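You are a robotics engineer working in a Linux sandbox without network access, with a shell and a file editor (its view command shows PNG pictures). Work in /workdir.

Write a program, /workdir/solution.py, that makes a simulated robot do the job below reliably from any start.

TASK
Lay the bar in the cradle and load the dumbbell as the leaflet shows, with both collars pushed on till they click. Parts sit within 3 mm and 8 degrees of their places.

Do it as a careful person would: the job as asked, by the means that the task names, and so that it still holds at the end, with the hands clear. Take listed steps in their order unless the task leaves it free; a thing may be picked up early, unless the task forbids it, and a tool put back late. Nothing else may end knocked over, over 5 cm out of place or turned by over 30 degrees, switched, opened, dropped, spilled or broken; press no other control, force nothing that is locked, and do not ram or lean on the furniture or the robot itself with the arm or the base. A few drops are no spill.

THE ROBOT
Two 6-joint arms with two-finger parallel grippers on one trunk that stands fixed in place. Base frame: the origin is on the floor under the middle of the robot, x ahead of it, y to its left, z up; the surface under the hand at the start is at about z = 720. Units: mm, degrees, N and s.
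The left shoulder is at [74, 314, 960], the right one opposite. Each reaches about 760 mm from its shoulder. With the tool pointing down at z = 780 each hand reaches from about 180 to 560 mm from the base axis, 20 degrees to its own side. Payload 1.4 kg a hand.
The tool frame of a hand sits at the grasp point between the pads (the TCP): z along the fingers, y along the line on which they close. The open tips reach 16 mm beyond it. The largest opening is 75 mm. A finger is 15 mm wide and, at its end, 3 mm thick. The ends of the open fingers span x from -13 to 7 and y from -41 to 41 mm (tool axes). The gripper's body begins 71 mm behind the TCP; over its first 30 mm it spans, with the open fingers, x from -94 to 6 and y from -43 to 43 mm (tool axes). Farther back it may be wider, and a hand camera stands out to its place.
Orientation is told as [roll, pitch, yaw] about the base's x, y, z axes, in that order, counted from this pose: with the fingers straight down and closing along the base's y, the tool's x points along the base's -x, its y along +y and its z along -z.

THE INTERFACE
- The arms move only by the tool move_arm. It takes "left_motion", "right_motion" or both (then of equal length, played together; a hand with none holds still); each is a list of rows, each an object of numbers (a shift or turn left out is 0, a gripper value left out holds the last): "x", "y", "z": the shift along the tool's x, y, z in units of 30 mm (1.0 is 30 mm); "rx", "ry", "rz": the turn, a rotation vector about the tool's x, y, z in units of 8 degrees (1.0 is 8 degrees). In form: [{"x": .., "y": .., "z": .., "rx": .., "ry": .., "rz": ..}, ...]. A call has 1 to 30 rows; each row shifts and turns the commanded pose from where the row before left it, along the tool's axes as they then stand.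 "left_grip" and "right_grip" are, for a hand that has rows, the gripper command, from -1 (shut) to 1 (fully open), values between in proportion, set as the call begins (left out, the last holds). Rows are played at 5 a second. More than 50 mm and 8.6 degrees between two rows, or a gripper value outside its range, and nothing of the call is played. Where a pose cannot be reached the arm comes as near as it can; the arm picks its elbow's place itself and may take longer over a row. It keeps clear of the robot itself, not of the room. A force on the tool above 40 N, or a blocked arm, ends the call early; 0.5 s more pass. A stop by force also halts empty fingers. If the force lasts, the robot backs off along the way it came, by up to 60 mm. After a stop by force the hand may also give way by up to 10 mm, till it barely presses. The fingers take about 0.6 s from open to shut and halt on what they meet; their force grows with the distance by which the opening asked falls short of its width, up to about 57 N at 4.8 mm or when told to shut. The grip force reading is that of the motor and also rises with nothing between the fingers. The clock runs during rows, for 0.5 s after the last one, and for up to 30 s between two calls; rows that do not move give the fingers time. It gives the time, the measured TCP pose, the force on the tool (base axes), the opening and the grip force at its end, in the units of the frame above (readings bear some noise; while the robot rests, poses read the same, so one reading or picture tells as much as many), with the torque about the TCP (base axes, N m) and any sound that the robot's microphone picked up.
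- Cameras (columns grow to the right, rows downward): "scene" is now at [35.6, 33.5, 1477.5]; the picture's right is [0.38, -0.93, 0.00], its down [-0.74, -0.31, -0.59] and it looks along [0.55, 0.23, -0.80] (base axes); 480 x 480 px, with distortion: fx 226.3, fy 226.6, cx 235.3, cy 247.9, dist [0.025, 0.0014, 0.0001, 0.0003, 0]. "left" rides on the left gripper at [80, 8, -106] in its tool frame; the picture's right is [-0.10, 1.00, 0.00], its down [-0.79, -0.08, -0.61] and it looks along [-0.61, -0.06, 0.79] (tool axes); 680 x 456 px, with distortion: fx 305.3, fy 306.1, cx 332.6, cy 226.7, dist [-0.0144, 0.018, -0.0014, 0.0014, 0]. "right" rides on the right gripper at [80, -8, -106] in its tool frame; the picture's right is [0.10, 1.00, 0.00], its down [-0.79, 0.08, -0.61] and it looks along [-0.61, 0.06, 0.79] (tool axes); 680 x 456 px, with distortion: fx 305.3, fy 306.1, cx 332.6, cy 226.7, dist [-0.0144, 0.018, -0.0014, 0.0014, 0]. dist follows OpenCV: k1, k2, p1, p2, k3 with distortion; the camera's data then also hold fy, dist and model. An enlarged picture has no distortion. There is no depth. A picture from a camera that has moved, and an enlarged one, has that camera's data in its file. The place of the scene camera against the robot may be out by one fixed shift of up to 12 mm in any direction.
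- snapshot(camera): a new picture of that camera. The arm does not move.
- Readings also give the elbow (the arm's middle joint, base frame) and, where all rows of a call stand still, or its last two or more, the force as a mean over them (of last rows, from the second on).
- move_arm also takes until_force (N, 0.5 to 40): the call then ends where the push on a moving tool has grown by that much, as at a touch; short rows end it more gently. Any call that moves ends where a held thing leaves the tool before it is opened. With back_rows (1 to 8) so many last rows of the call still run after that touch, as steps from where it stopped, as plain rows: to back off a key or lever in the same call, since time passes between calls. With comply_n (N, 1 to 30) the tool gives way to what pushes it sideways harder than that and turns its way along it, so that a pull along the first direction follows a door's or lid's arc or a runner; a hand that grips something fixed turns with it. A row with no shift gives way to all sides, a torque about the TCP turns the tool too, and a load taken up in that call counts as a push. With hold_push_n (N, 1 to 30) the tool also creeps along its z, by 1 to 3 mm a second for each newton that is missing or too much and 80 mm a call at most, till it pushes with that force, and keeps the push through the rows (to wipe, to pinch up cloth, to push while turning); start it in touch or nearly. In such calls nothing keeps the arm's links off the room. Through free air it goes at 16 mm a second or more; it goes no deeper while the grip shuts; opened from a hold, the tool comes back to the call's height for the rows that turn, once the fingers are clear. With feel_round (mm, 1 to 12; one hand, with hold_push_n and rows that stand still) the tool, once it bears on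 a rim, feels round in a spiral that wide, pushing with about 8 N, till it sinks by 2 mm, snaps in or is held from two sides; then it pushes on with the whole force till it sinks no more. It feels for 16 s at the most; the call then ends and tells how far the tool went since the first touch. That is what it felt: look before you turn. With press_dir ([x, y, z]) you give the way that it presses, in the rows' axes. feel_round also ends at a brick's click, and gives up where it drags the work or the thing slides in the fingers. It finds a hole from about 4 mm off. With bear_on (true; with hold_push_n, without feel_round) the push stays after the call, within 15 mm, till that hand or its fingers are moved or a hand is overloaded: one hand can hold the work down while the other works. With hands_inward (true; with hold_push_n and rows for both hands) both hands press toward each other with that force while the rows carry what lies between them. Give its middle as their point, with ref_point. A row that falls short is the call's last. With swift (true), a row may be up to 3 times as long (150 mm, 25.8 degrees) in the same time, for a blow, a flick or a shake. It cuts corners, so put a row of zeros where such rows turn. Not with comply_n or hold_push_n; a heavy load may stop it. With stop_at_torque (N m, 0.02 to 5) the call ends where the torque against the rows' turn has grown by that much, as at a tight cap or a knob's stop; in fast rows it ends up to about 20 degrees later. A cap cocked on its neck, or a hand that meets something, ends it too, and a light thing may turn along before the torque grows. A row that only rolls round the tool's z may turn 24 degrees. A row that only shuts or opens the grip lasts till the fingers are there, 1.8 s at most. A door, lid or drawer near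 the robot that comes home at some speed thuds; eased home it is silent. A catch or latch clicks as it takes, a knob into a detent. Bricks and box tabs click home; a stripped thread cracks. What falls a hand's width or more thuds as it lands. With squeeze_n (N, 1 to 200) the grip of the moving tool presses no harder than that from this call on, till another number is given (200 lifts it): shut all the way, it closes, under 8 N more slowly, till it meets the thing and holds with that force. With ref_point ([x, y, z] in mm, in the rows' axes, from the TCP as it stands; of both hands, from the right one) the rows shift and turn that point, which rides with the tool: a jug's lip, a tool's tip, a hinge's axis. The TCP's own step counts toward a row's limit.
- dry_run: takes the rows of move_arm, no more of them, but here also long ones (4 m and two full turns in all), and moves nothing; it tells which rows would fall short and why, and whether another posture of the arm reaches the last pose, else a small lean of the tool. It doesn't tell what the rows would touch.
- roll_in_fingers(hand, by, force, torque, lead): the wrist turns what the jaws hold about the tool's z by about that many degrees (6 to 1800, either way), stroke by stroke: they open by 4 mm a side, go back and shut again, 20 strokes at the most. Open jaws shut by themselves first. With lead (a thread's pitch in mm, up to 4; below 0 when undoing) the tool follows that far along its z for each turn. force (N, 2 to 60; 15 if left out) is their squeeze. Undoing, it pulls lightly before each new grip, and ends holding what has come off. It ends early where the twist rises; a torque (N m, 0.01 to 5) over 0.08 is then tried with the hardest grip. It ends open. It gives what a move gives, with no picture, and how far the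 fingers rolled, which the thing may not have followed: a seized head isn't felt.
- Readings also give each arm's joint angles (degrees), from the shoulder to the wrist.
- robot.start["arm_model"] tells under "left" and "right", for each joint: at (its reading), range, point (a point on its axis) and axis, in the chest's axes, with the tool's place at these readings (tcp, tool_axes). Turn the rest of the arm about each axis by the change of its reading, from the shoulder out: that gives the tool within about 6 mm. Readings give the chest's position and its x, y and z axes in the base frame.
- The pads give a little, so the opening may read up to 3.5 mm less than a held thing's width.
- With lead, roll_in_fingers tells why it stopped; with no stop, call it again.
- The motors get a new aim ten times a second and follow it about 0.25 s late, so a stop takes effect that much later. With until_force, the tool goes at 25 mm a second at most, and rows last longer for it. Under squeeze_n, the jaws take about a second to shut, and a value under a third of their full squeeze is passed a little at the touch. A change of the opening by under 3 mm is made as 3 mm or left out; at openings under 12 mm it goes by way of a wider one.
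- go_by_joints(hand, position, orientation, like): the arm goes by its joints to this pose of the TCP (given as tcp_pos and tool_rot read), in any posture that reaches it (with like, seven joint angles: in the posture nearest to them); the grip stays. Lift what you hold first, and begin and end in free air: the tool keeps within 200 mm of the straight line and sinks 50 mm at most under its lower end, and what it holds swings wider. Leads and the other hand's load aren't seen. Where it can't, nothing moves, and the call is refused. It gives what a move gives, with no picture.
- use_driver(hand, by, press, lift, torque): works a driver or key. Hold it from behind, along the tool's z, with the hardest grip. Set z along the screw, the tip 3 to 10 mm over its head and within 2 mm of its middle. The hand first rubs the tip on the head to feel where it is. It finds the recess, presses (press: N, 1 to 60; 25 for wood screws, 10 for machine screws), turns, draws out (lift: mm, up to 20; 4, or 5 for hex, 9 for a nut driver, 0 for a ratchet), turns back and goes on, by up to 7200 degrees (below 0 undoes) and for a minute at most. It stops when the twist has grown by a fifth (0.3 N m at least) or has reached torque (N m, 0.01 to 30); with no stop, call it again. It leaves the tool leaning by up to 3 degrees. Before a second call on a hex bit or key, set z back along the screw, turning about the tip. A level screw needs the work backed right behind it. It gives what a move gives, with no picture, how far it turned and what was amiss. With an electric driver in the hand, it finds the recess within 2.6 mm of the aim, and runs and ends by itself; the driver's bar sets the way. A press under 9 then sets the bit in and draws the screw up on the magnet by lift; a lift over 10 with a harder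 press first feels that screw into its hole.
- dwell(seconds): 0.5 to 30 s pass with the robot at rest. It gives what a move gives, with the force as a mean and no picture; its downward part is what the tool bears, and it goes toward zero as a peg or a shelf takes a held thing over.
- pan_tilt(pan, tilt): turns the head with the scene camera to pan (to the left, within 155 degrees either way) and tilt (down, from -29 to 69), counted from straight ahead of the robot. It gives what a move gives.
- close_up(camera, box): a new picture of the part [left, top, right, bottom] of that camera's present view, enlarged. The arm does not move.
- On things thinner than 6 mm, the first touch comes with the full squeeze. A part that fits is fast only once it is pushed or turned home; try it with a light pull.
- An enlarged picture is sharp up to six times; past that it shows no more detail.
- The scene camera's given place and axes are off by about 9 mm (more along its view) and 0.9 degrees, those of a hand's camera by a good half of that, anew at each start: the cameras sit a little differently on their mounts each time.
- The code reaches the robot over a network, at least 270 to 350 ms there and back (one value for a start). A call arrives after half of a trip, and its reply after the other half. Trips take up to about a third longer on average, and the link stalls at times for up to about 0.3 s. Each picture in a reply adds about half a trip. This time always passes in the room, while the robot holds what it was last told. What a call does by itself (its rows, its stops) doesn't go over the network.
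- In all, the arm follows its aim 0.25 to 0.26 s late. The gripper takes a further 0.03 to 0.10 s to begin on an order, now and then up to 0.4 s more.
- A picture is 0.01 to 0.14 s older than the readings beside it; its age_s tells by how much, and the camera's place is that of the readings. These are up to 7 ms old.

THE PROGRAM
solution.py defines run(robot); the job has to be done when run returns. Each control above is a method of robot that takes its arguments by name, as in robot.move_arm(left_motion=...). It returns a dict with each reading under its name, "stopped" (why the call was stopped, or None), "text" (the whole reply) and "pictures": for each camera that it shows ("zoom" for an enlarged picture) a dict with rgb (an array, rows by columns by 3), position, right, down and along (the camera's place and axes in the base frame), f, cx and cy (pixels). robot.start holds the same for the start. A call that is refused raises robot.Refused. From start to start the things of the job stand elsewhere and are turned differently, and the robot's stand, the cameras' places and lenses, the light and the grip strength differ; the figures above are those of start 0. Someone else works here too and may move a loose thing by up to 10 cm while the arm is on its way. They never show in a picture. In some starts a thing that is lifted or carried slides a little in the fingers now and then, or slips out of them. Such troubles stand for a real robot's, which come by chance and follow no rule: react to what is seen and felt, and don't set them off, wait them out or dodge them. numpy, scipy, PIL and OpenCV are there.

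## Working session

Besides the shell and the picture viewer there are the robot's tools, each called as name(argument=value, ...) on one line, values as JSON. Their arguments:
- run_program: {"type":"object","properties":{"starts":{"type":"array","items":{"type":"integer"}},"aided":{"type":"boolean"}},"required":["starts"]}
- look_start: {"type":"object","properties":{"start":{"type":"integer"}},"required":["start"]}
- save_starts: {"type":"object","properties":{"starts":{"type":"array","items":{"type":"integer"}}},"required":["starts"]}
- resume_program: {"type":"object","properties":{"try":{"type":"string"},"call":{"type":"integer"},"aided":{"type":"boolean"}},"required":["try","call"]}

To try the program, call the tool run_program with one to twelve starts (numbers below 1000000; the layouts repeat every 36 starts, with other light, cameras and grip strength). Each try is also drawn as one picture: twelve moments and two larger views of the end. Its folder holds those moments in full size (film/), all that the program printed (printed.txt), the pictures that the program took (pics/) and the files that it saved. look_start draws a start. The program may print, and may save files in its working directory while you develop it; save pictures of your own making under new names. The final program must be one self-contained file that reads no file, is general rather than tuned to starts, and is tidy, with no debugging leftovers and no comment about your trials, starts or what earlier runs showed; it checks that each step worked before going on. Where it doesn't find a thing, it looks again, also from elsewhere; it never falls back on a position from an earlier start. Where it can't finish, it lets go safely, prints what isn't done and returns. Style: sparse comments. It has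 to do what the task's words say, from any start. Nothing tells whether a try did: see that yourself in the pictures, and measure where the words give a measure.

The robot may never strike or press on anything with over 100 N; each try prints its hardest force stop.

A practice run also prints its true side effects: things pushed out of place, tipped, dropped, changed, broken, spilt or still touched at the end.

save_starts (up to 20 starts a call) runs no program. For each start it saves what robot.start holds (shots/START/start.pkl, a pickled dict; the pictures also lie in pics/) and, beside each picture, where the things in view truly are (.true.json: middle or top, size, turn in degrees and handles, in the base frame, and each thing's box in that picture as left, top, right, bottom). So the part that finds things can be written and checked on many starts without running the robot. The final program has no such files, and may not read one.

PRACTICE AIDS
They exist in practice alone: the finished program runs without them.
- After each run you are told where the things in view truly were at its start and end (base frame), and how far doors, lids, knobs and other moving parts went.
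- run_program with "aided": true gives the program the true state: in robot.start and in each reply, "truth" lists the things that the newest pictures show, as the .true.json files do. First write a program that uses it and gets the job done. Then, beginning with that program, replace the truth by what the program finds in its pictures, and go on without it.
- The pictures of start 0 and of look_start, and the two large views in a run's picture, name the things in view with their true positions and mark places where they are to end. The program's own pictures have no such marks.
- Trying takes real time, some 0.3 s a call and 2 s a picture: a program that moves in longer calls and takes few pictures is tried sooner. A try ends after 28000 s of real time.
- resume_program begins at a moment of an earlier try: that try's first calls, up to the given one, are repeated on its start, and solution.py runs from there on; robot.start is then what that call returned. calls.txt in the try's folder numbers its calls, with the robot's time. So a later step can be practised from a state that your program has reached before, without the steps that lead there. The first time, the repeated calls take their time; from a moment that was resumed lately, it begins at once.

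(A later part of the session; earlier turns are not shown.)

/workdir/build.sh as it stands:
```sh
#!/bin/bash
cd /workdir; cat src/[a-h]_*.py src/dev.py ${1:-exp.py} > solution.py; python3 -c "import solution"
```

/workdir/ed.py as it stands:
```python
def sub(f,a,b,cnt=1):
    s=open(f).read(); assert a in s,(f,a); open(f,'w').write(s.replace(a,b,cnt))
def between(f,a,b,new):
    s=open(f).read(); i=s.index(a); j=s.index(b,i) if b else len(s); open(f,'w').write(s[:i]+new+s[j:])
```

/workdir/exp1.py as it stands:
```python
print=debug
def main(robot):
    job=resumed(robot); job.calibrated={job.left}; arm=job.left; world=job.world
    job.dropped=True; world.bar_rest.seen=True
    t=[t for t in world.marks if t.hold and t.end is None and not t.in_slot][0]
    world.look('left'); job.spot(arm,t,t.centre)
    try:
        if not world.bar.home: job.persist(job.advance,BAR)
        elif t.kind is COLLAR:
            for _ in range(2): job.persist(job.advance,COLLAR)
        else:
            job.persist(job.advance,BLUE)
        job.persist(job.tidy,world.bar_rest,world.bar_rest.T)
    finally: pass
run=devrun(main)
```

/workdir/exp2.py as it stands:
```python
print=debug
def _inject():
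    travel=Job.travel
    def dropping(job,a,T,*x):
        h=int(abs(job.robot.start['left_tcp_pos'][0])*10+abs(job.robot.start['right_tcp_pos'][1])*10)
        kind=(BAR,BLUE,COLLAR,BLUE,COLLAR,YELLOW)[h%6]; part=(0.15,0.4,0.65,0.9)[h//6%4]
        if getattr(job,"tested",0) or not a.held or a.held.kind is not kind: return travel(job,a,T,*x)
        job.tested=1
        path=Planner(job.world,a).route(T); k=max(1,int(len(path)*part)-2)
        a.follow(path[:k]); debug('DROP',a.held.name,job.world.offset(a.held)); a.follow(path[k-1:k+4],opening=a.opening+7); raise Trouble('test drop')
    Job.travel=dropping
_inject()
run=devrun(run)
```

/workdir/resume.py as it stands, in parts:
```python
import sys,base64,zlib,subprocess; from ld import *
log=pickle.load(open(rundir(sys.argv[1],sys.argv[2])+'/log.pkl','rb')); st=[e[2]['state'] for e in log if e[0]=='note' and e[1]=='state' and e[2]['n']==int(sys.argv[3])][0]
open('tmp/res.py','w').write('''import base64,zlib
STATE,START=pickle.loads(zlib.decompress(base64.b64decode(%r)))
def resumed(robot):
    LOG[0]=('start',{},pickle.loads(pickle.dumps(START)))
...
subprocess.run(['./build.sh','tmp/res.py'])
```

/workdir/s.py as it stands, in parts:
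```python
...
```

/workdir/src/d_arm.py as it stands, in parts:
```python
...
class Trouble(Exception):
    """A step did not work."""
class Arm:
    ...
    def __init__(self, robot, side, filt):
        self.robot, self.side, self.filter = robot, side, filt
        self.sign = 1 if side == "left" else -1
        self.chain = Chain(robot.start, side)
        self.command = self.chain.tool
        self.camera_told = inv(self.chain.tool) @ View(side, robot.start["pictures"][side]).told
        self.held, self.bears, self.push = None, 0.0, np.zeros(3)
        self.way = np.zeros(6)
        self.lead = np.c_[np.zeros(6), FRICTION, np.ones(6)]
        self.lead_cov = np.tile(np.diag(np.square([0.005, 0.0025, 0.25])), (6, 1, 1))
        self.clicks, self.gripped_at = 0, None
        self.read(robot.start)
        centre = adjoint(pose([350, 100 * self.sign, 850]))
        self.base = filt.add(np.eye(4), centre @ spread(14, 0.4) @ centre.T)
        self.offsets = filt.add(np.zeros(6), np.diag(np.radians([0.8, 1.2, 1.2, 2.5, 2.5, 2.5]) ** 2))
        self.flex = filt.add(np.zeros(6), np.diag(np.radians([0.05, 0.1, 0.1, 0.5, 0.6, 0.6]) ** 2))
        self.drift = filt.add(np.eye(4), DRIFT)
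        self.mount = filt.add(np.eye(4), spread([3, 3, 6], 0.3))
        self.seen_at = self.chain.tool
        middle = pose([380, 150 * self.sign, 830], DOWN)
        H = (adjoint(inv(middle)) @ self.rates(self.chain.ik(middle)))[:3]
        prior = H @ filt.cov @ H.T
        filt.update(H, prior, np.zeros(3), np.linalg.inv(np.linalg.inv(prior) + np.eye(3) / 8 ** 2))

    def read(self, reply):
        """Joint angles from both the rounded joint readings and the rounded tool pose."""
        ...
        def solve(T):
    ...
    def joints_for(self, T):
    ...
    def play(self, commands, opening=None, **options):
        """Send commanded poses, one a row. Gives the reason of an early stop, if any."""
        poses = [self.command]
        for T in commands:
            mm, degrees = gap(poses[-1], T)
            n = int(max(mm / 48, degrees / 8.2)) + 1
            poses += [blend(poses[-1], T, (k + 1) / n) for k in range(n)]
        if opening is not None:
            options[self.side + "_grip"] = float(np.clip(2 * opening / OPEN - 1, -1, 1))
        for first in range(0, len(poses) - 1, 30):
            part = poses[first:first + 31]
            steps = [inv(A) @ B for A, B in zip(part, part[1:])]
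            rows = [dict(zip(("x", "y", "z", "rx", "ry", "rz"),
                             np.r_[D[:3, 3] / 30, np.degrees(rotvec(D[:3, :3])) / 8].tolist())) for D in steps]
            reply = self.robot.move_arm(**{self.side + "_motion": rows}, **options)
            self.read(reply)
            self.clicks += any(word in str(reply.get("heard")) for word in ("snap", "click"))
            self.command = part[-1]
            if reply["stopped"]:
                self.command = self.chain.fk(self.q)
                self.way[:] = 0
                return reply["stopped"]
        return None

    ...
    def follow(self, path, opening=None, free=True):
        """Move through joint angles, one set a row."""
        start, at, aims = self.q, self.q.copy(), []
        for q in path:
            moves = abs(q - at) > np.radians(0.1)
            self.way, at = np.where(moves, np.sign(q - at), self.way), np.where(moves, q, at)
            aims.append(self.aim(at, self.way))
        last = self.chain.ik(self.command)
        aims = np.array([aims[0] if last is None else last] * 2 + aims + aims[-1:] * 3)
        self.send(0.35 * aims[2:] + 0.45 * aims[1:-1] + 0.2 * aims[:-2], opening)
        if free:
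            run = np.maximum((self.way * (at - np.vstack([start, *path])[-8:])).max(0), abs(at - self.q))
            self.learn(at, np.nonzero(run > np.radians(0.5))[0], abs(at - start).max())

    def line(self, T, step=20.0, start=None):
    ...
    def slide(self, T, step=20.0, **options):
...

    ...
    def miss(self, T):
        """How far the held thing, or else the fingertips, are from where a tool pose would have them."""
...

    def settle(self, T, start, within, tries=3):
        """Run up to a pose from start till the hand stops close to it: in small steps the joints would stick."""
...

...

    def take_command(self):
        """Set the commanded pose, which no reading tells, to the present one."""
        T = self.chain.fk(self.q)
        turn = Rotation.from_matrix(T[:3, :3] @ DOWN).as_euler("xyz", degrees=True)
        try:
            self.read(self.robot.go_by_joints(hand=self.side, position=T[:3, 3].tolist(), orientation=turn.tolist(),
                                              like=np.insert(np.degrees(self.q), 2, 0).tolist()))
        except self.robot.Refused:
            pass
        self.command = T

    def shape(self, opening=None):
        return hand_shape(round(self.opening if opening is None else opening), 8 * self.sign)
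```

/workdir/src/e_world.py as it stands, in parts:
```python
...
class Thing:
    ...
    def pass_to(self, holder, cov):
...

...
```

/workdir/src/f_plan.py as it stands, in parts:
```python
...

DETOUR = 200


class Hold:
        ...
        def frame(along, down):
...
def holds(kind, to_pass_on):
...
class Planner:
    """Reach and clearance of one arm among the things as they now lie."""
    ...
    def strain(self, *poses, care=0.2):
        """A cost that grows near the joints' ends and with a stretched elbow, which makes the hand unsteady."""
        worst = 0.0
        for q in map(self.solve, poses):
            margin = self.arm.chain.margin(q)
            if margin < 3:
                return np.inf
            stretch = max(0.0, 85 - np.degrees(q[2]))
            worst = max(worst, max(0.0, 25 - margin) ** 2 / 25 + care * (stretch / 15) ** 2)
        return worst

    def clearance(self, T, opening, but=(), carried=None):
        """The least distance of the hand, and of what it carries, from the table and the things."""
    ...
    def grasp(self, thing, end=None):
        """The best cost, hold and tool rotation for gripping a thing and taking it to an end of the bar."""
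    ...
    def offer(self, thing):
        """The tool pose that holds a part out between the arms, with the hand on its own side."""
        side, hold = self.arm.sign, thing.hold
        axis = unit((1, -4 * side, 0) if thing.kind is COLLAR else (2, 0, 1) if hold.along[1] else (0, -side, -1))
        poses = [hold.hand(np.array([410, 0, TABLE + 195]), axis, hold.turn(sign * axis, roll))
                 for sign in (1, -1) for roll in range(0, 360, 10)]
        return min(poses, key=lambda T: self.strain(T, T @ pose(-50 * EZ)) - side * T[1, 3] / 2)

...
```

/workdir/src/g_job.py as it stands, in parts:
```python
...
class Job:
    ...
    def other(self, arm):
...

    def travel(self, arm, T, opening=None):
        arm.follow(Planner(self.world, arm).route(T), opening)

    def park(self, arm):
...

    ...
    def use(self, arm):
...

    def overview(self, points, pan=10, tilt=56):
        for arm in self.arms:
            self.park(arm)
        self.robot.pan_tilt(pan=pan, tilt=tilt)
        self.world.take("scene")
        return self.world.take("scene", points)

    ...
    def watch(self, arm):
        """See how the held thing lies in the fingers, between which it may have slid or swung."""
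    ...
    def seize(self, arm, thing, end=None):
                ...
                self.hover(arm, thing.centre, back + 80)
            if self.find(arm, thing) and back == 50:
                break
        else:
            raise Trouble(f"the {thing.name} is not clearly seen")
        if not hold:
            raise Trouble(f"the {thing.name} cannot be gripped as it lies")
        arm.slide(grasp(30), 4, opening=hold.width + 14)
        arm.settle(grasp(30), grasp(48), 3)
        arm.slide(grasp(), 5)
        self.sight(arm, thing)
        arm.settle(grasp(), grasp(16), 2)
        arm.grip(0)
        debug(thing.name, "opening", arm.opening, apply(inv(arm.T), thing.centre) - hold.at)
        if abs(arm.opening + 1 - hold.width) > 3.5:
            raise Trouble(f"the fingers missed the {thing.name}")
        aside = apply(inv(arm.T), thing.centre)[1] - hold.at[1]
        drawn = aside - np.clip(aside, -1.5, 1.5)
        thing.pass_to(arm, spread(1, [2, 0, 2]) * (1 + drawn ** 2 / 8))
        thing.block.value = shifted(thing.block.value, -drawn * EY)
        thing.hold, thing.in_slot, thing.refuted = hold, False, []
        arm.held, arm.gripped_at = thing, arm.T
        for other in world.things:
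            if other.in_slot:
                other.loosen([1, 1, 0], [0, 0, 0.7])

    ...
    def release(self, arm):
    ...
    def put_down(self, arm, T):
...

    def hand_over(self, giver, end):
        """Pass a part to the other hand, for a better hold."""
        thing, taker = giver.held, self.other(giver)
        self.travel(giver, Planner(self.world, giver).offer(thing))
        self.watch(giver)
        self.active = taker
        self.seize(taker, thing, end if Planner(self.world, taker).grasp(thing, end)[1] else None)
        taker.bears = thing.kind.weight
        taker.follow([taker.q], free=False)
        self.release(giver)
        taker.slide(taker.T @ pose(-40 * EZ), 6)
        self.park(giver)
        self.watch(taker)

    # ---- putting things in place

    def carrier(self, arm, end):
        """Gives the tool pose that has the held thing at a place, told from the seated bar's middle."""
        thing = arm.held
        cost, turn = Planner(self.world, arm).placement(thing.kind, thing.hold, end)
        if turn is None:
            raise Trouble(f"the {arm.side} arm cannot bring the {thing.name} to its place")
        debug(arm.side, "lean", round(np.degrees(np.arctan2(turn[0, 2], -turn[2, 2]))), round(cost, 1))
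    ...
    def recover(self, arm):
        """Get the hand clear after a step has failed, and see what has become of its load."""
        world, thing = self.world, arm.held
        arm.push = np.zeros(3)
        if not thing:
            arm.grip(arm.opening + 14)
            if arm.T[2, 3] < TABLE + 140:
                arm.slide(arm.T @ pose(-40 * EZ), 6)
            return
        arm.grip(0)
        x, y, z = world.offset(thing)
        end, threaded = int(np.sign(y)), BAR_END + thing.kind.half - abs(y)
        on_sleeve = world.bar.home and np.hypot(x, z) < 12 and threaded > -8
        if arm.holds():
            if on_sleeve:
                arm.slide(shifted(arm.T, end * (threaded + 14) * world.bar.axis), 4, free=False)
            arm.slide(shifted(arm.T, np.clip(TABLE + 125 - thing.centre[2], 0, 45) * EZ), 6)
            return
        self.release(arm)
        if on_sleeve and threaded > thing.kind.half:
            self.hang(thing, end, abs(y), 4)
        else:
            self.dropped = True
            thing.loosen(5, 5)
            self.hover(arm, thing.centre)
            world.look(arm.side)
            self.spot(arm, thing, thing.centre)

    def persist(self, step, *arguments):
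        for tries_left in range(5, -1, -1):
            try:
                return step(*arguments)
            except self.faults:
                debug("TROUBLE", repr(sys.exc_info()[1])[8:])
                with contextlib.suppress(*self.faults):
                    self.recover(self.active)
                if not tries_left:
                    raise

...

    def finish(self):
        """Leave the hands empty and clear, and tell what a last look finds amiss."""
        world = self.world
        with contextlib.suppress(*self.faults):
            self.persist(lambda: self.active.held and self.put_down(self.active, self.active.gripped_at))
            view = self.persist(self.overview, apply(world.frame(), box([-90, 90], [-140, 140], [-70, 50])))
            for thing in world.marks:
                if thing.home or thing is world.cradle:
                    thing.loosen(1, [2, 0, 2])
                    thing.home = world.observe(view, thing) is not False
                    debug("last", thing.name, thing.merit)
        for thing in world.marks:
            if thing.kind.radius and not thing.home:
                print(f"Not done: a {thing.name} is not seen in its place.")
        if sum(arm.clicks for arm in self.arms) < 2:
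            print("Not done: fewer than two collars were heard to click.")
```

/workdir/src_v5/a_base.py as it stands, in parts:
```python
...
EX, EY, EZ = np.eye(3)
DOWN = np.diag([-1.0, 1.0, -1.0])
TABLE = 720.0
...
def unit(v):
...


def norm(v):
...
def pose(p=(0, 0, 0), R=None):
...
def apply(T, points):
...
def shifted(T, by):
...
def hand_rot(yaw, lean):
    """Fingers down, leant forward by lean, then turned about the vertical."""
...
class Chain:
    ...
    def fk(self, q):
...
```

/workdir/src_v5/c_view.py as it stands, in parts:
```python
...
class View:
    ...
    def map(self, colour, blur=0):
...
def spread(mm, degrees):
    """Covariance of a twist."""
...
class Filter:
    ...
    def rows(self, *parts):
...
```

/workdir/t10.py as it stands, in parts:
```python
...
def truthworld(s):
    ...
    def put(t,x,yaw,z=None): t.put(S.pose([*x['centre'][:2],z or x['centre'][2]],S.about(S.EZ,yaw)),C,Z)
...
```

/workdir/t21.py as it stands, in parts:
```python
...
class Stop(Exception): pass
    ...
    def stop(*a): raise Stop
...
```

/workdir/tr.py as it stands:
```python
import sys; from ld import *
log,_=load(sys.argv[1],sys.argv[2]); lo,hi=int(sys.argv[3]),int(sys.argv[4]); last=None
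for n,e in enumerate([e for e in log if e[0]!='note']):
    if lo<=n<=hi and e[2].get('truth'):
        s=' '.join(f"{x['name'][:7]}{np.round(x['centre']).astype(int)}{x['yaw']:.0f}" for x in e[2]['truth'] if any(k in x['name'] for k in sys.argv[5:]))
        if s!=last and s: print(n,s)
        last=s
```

```bash
cd /workdir && python3 show.py 038 126 60 92 fF | cut -c1-260; python3 tr.py 038 126 50 70 "blue we" "dumb" | cut -c1-120
```

```text
60 r 2 to [481. 139. 842.] err [1.  2.3 1.5] [ 0.1  0.2 -0.5 -0.3 -0.2 -0.1] F [-4. -3.  1.] 75.0
62 r 6 to [483. 154. 829.] err [-0.6 -2.4 -0. ] [-0.1 -0.1 -0.1  1.   0.1 -0.2] F [-10.  -8.   1.] 27.5
63 r 7 to [485. 176. 809.] err [-0.6 -0.2 -0.2] [ 0.  -0.3  0.6 -0.4  0.   0. ] F [-11. -11.   2.] 27.5
66 STOP stopped in row 11 (right hand): the arm was blocked; the commanded pose is now the measured one
66 r 8 to [483. 175. 852.] err [  1.9  -4.5 -14.3] [-0.1  1.4 -0.6  0.9  1.4 -0.4] F [ 1.  1. -3.] 13.9
68 STOP stopped in row 10 (right hand): the arm was blocked; the commanded pose is now the measured one
68 r 7 to [484. 168. 874.] err [ 2.1 -1.2 -6.9] [-0.1  0.5  0.5 -0.9  0.3 -0.4] F [ 0.  1. -2.] 13.9
69 r 15 to [361. 106. 869.] err [-1.4  7.2 -1.3] [-0.2 -0.6  1.5 -2.9 -2.3 -0.4] F [ 2.  4. -2.] 13.9
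70 r 8 to [364. -33. 869.] err [4.9 4.8 2. ] [-0.5 -0.1 -0.1 -1.6 -1.1 -0.3] F [ 6.  6. -6.] 13.9
71 r 10 to [475. -85. 901.] err [2.6 1.3 2.4] [-0.4 -0.2 -0.1 -0.6 -1.  -0.1] F [-0.  1. -2.] 13.9
73 r 13 to [474. -85. 830.] err [1.2 4.6 0.8] [ 0.2  0.2 -0.5 -0.1 -0.7  0.3] F [ 1. -0. -0.] 13.9
74 r 10 to [474. -80. 830.] err [ 2.   2.1 -1.2] [ 0.1  0.7 -0.8  0.2  0.2  0.4] F [-8. -5. -5.] 13.9
75 r 11 to [474. -80. 830.] err [-0.9  0.2 -2.8] [ 0.   0.2  0.4 -0.5 -0.1  0.1] F [-7. -7. -5.] 13.9
76 r 11 to [474. -80. 830.] err [-0.5  0.4 -0.2] [ 0.1  0.1 -0.2  0.3  0.   0. ] F [-7. -5. -4.] 13.9
78 r 11 to [473. -80. 830.] err [ 0.1 -0.5 -0.6] [-0.1  0.1 -0.1  0.2 -0.   0.1] F [-8. -5. -5.] 13.9
80 r 6 to [472. -63. 830.] err [ 0.2 -3.1  0.4] [ 0.1  0.2 -0.5  0.9  1.3  0.1] F [-5. -5. -4.] 13.9
82 r 15 to [472. -24. 831.] err [-0.8  0.6  1.2] [ 0.1 -0.1 -0.2  0.4  0.  -0. ] F [-5. -6. -5.] 13.9
83 r 1 to [471. -23. 833.] err [-0.6 -0.2 -1.2] [ 0.   0.1  0.2 -0.1 -0.1 -0.1] F [-1. -3. -3.] 13.9
85 r 9 to [450. -24. 877.] err [4.4 2.7 3.2] [-0.1 -0.4  0.2 -1.4 -0.1 -0.2] F [ 2.  1. -2.] 19.8
88 r 29 to [ 170. -540. 1000.] err [  5.7  -0.9 -19.1] [ 1.   3.2  1.2 -1.5 -0.2 -0.1] F [ 3. -4.  2.] 19.8
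89 l 17 to [431. 279. 896.] err [ 3.2  2.7 -3.9] [-0.4  1.1 -0.9  0.  -0.1 -0.3] F [-8.  1. -1.] 75.0
91 l 2 to [434. 279. 867.] err [ 0.8  0.2 -2.4] [-0.   0.4 -0.1 -0.3 -0.  -0.1] F [0. 1. 3.] 75.0
50 dumbbel[470  40 788]-90 blue we[449 276 778]21 blue we[472 190 780]99
65 dumbbel[470  40 788]-90 blue we[449 276 778]21 blue we[472 191 780]99
66 dumbbel[470  40 788]-90 blue we[449 276 778]21 blue we[471 185 808]99
67 dumbbel[470  40 788]-90 blue we[449 276 778]21 blue we[471 182 804]99
68 dumbbel[470  40 788]-90 blue we[449 276 778]21 blue we[471 181 837]99
69 dumbbel[470  40 788]-90 blue we[449 276 778]21 blue we[359 110 821]16
70 dumbbel[470  40 788]-90 blue we[449 276 778]21 blue we[367 -30 824]11
```

```bash
cd /workdir && python3 - <<'E'
from ed import *
between('src/d_arm.py',"    def take_command","    def shape",'''    def take_command(self):
        """Set the commanded pose where it is not known: no reading tells it at the start or after a stop."""
        if self.command_known:
            return
        turn = Rotation.from_matrix(self.command[:3, :3] @ DOWN).as_euler("xyz", degrees=True)
        with contextlib.suppress(self.robot.Refused):
            self.read(self.robot.go_by_joints(
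                hand=self.side, position=self.command[:3, 3].tolist(), orientation=turn.tolist(),
                like=np.insert(np.degrees(self.q), 2, 0).tolist()))
            self.command_known = True

''')
sub('src/d_arm.py',"        self.command = self.chain.tool\n","        self.command, self.command_known = self.chain.tool, False\n")
sub('src/d_arm.py',"                self.command = self.chain.fk(self.q)\n","                self.command, self.command_known = self.chain.fk(self.q), False\n")
sub('src/d_arm.py',"""        if free:
""","""        if free:
            if abs(at - self.q).max() > np.radians(8):
                raise Trouble(f"the {self.side} arm falls short of its goal")
""")
sub('src/g_job.py',"""    def travel(self, arm, T, opening=None):
""","""    def travel(self, arm, T, opening=None):
        arm.take_command()
""")
sub('src/g_job.py',"""        for arm in self.arms:
            arm.take_command()
""","")
sub('src/g_job.py',"""        arm.settle(grasp(30), grasp(48), 3)
""","""        arm.settle(grasp(30), grasp(48), 3)
        if arm.miss(grasp(30)) > 8:
            raise Trouble(f"the hand does not line up with the {thing.name}")
""")
sub('src/f_plan.py',"""        for q in map(self.solve, poses):
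            margin = self.arm.chain.margin(q)
            if margin < 3:
""","""        for T in poses:
            q = self.solve(T)
            margin = self.arm.chain.margin(q)
            if margin < 3 or norm(T[:2, 3]) < TRUNK_ROOM:
""")
sub('src/f_plan.py',"DETOUR = 200\n","DETOUR = 200\nTRUNK_ROOM = 245\n")
E
./build.sh exp2.py
cat > t31.py <<'E'
from t10 import *
import itertools
w=truthworld(12); w.bar.put(w.frame(),S.spread(1,1),w.filter.rows()); w.bar.end=0
def test(hi,ax,mid):
        t=w.parts[S.COLLAR][0]; A,B=w.arms['left'],w.arms['right']; h=S.holds(S.COLLAR,0)[hi]; axis=S.unit(ax); PA=S.Planner(w,A,True)
        poses = [h.hand(np.array(mid), axis, h.turn(sign * axis, roll)) for sign in (1, -1) for roll in range(0, 360, 10)]
        T=min(poses, key=lambda T: PA.strain(T, T @ S.pose(-50 * S.EZ)) - T[1, 3] / 2); c0=PA.strain(T,T@S.pose(-50*S.EZ))
        if c0>5: return
        A.q=A.joints_for(T); A.opening=h.width
        t.put(T@S.pose(h.at,np.c_[S.EY,h.along,np.cross(S.EY,h.along)]),S.spread(1,1),w.filter.rows()); t.pass_to(A,S.spread(1,1)); A.held=t
        P=S.Planner(w,B); out=f'{c0:.0f}{T[:3,2].round(1)}'
        for e in (None,-1):
            c,hb,R=P.grasp(t,e)
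            if c>22: return
            out+=f' {c:2.0f}/{P.clearance(hb.hand(t.centre,t.axis,R),58,[t]):.0f}'
        return out
for mid,ax in itertools.product(((330,0,900),(410,0,915),(480,0,930)),itertools.product((-.5,-.25,0,.25,.5),(-1,),(0,-.25,-.5,-1))):
    a=test(0,ax,mid); b=a and test(1,ax,mid)
    if a: print(mid,ax,a,'|',b,flush=True)
E
timeout 560 python3 t31.py
```

```text
(410, 0, 915) (0.25, -1, -0.25) 0[ 0.7 -0.7 -0.4] 14/10  1/9 | 0[ 0.5 -0.9 -0.2] 14/14  1/11
(410, 0, 915) (0.5, -1, -0.25) 3[ 0.8 -0.5 -0.3] 19/7  2/9 | 0[ 0.2 -1.  -0.2] 18/8  6/7
(480, 0, 930) (0.25, -1, 0) 4[ 0.7 -0.7 -0.2] 13/7  7/6 | None
(480, 0, 930) (0.25, -1, -0.25) 0[ 0.7 -0.7 -0.2] 15/13  2/12 | 0[ 0.4 -0.9 -0.1] 17/8  5/11
```

```bash
cd /workdir && sed -i 's/(1, -4 \* side, 0) if thing.kind is COLLAR/(1, -4 * side, -1) if thing.kind is COLLAR/' src/f_plan.py && python3 resume.py 038 127 176 exp1.py
```

```text
(no output)
```

resume_program(try="038_start127", call=175, aided=true)

```text
start 127: the program ran to its end; ended at 826 s after 125 calls; force stops 0; side effects: none; picture: runs/042_start127/film.png
truly, at the start (base frame, mm): dumbbell bar middle [338.0, 64.0, 741.0], turned 45.0 degrees; blue weight plate middle [332.0, 338.0, 778.0], turned -25.0 degrees; yellow weight plate middle [355.0, -79.0, 767.0], turned -160.0 degrees; blue weight plate middle [306.0, 284.0, 778.0], turned -25.0 degrees; yellow weight plate middle [375.0, -136.0, 767.0], turned -160.0 degrees; red collar middle [359.0, 392.0, 752.0], turned -25.0 degrees; red collar middle [390.0, -194.0, 752.0], turned 20.0 degrees; bar rest middle [300.0, 140.0, 737.0], turned -90.0 degrees; plate rest middle [372.0, -137.0, 732.0], turned -70.0 degrees; orange wound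 rope middle [401.0, -300.0, 736.0], turned -92.0 degrees; plate rest middle [335.0, 337.0, 735.0], turned -115.0 degrees; white rope tray middle [324.0, -445.0, 745.0], turned -90.0 degrees; leaflet middle [650.0, 174.0, 853.0], turned -70.0 degrees
truly, at the end (base frame, mm): dumbbell bar middle [469.0, 139.0, 788.0], turned 90.0 degrees; blue weight plate middle [469.0, 212.0, 787.0], turned 0.0 degrees; yellow weight plate middle [469.0, 225.0, 787.0], turned 0.0 degrees; blue weight plate middle [470.0, 66.0, 787.0], turned 0.0 degrees; yellow weight plate middle [470.0, 54.0, 787.0], turned 0.0 degrees; red collar middle [469.0, 242.0, 788.0], turned -180.0 degrees; red collar middle [470.0, 37.0, 788.0], turned 0.0 degrees; bar rest middle [300.0, 140.0, 737.0], turned -90.0 degrees; plate rest middle [337.0, 338.0, 735.0], turned -115.0 degrees; plate rest middle [372.0, -137.0, 732.0], turned -71.0 degrees; leaflet middle [650.0, 174.0, 853.0], turned -70.0 degrees
```

```bash
cd /workdir && python3 s.py 042; python3 resume.py 038 122 71 exp1.py
```

```text
start127  <1 spot collar True [-19.2 262. -57.8] [ 0.01 -0.02 1. ] False>  <1 plan left 1 222>  co co coL20.>P! coR25.>P! <125 tidy (5.718371414999825, 2.066571182706087)>  []
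```

resume_program(try="038_start122", call=70, aided=true)

```text
start 122: the program ran to its end; ended at 354 s after 65 calls; force stops 0; side effects: none; picture: runs/043_start122/film.png
truly, at the start (base frame, mm): dumbbell bar middle [382.0, 12.0, 741.0], turned 71.0 degrees; blue weight plate middle [409.0, 227.0, 778.0], turned 16.0 degrees; yellow weight plate middle [412.0, -154.0, 767.0], turned 177.0 degrees; blue weight plate middle [425.0, 169.0, 778.0], turned 16.0 degrees; yellow weight plate middle [409.0, -214.0, 767.0], turned 177.0 degrees; red collar middle [394.0, 285.0, 752.0], turned 16.0 degrees; red collar middle [401.0, -274.0, 752.0], turned -3.0 degrees; orange wound rope middle [401.0, -400.0, 736.0], turned -92.0 degrees; plate rest middle [406.0, -214.0, 732.0], turned -93.0 degrees; plate rest middle [413.0, 228.0, 735.0], turned -74.0 degrees; white rope tray middle [324.0, -545.0, 745.0], turned -90.0 degrees; white rope tray middle [520.0, -545.0, 745.0], turned -90.0 degrees; bar rest middle [300.0, 40.0, 737.0], turned -90.0 degrees
truly, at the end (base frame, mm): dumbbell bar middle [469.0, 40.0, 788.0], turned 90.0 degrees; blue weight plate middle [406.0, 255.0, 778.0], turned 16.0 degrees; yellow weight plate middle [412.0, -154.0, 767.0], turned 177.0 degrees; blue weight plate middle [469.0, -34.0, 787.0], turned 179.0 degrees; yellow weight plate middle [409.0, -214.0, 767.0], turned 177.0 degrees; red collar middle [393.0, 313.0, 752.0], turned 16.0 degrees; red collar middle [401.0, -274.0, 752.0], turned -3.0 degrees; bar rest middle [300.0, 38.0, 737.0], turned -90.0 degrees; plate rest middle [406.0, -214.0, 732.0], turned -93.0 degrees; plate rest middle [410.0, 256.0, 735.0], turned -74.0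 degrees; orange wound rope middle [401.0, -400.0, 736.0], turned -92.0 degrees; leaflet middle [719.0, 147.0, 853.0], turned -104.0 degrees
```

```bash
cd /workdir && python3 s.py 043
```

```text
start122  <1 spot blue plate True [-126.3 40.5 -59.5] [-0.08 0.57 0.82] False>  <1 plan left -1 265>  bl blR25.> <50 spot bar rest True [-255.5 4. -67.1] [-0.97 0.26 0. ] False>  ba <60 swing 0>  <60 tidy (95.10255074092224, 74.64279203951422)>  []
```

```bash
cd /workdir && sed -i 's/gripped_at/set_down/g' src/*.py && python3 - <<'E'
from ed import *
between('src/g_job.py',"    def hand_over","    # ---- putting things in place",'''    def hand_over(self, giver, end):
        """Pass a part to the other hand, for a better hold."""
        world, thing, taker = self.world, giver.held, self.other(giver)
        self.use(giver)
        self.travel(giver, Planner(world, giver).offer(thing))
        self.watch(giver)
        self.active = taker
        self.seize(taker, thing, end if Planner(world, taker).grasp(thing, end)[1] else None)
        T = pose(world.cradle.centre - 105 * EX, hand_rot(0, 20))
        lowest = apply(T @ thing.block.value, thing.kind.shape.points)[:, 2].min()
        taker.bears, taker.set_down = thing.kind.weight, shifted(T, (TABLE + 2 - lowest) * EZ)
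        with contextlib.suppress(Trouble):
            taker.follow([taker.q], free=False)
        self.release(giver)
        taker.slide(taker.T @ pose(-40 * EZ), 6)
        self.park(giver)
        self.watch(taker)

''')
sub('src/g_job.py',"if arm.T[2, 3] < TABLE + 140:","if arm.T[2, 3] < TABLE + 140 or self.other(arm).held:")
sub('src/g_job.py',"""        with contextlib.suppress(*self.faults):
            self.persist(lambda: self.active.held and self.put_down(self.active, self.active.set_down))
""","""        with contextlib.suppress(*self.faults):
            self.persist(self.empty_hands)
        with contextlib.suppress(*self.faults):
""")
sub('src/g_job.py',"""    def finish(self):""","""    def empty_hands(self):
        for arm in self.arms:
            if arm.held:
                self.use(arm)
                self.put_down(arm, arm.set_down)

    def finish(self):""")
E
./build.sh exp2.py; rm -rf src_v5; cp -r src src_v5
```

```text
(no output)
```

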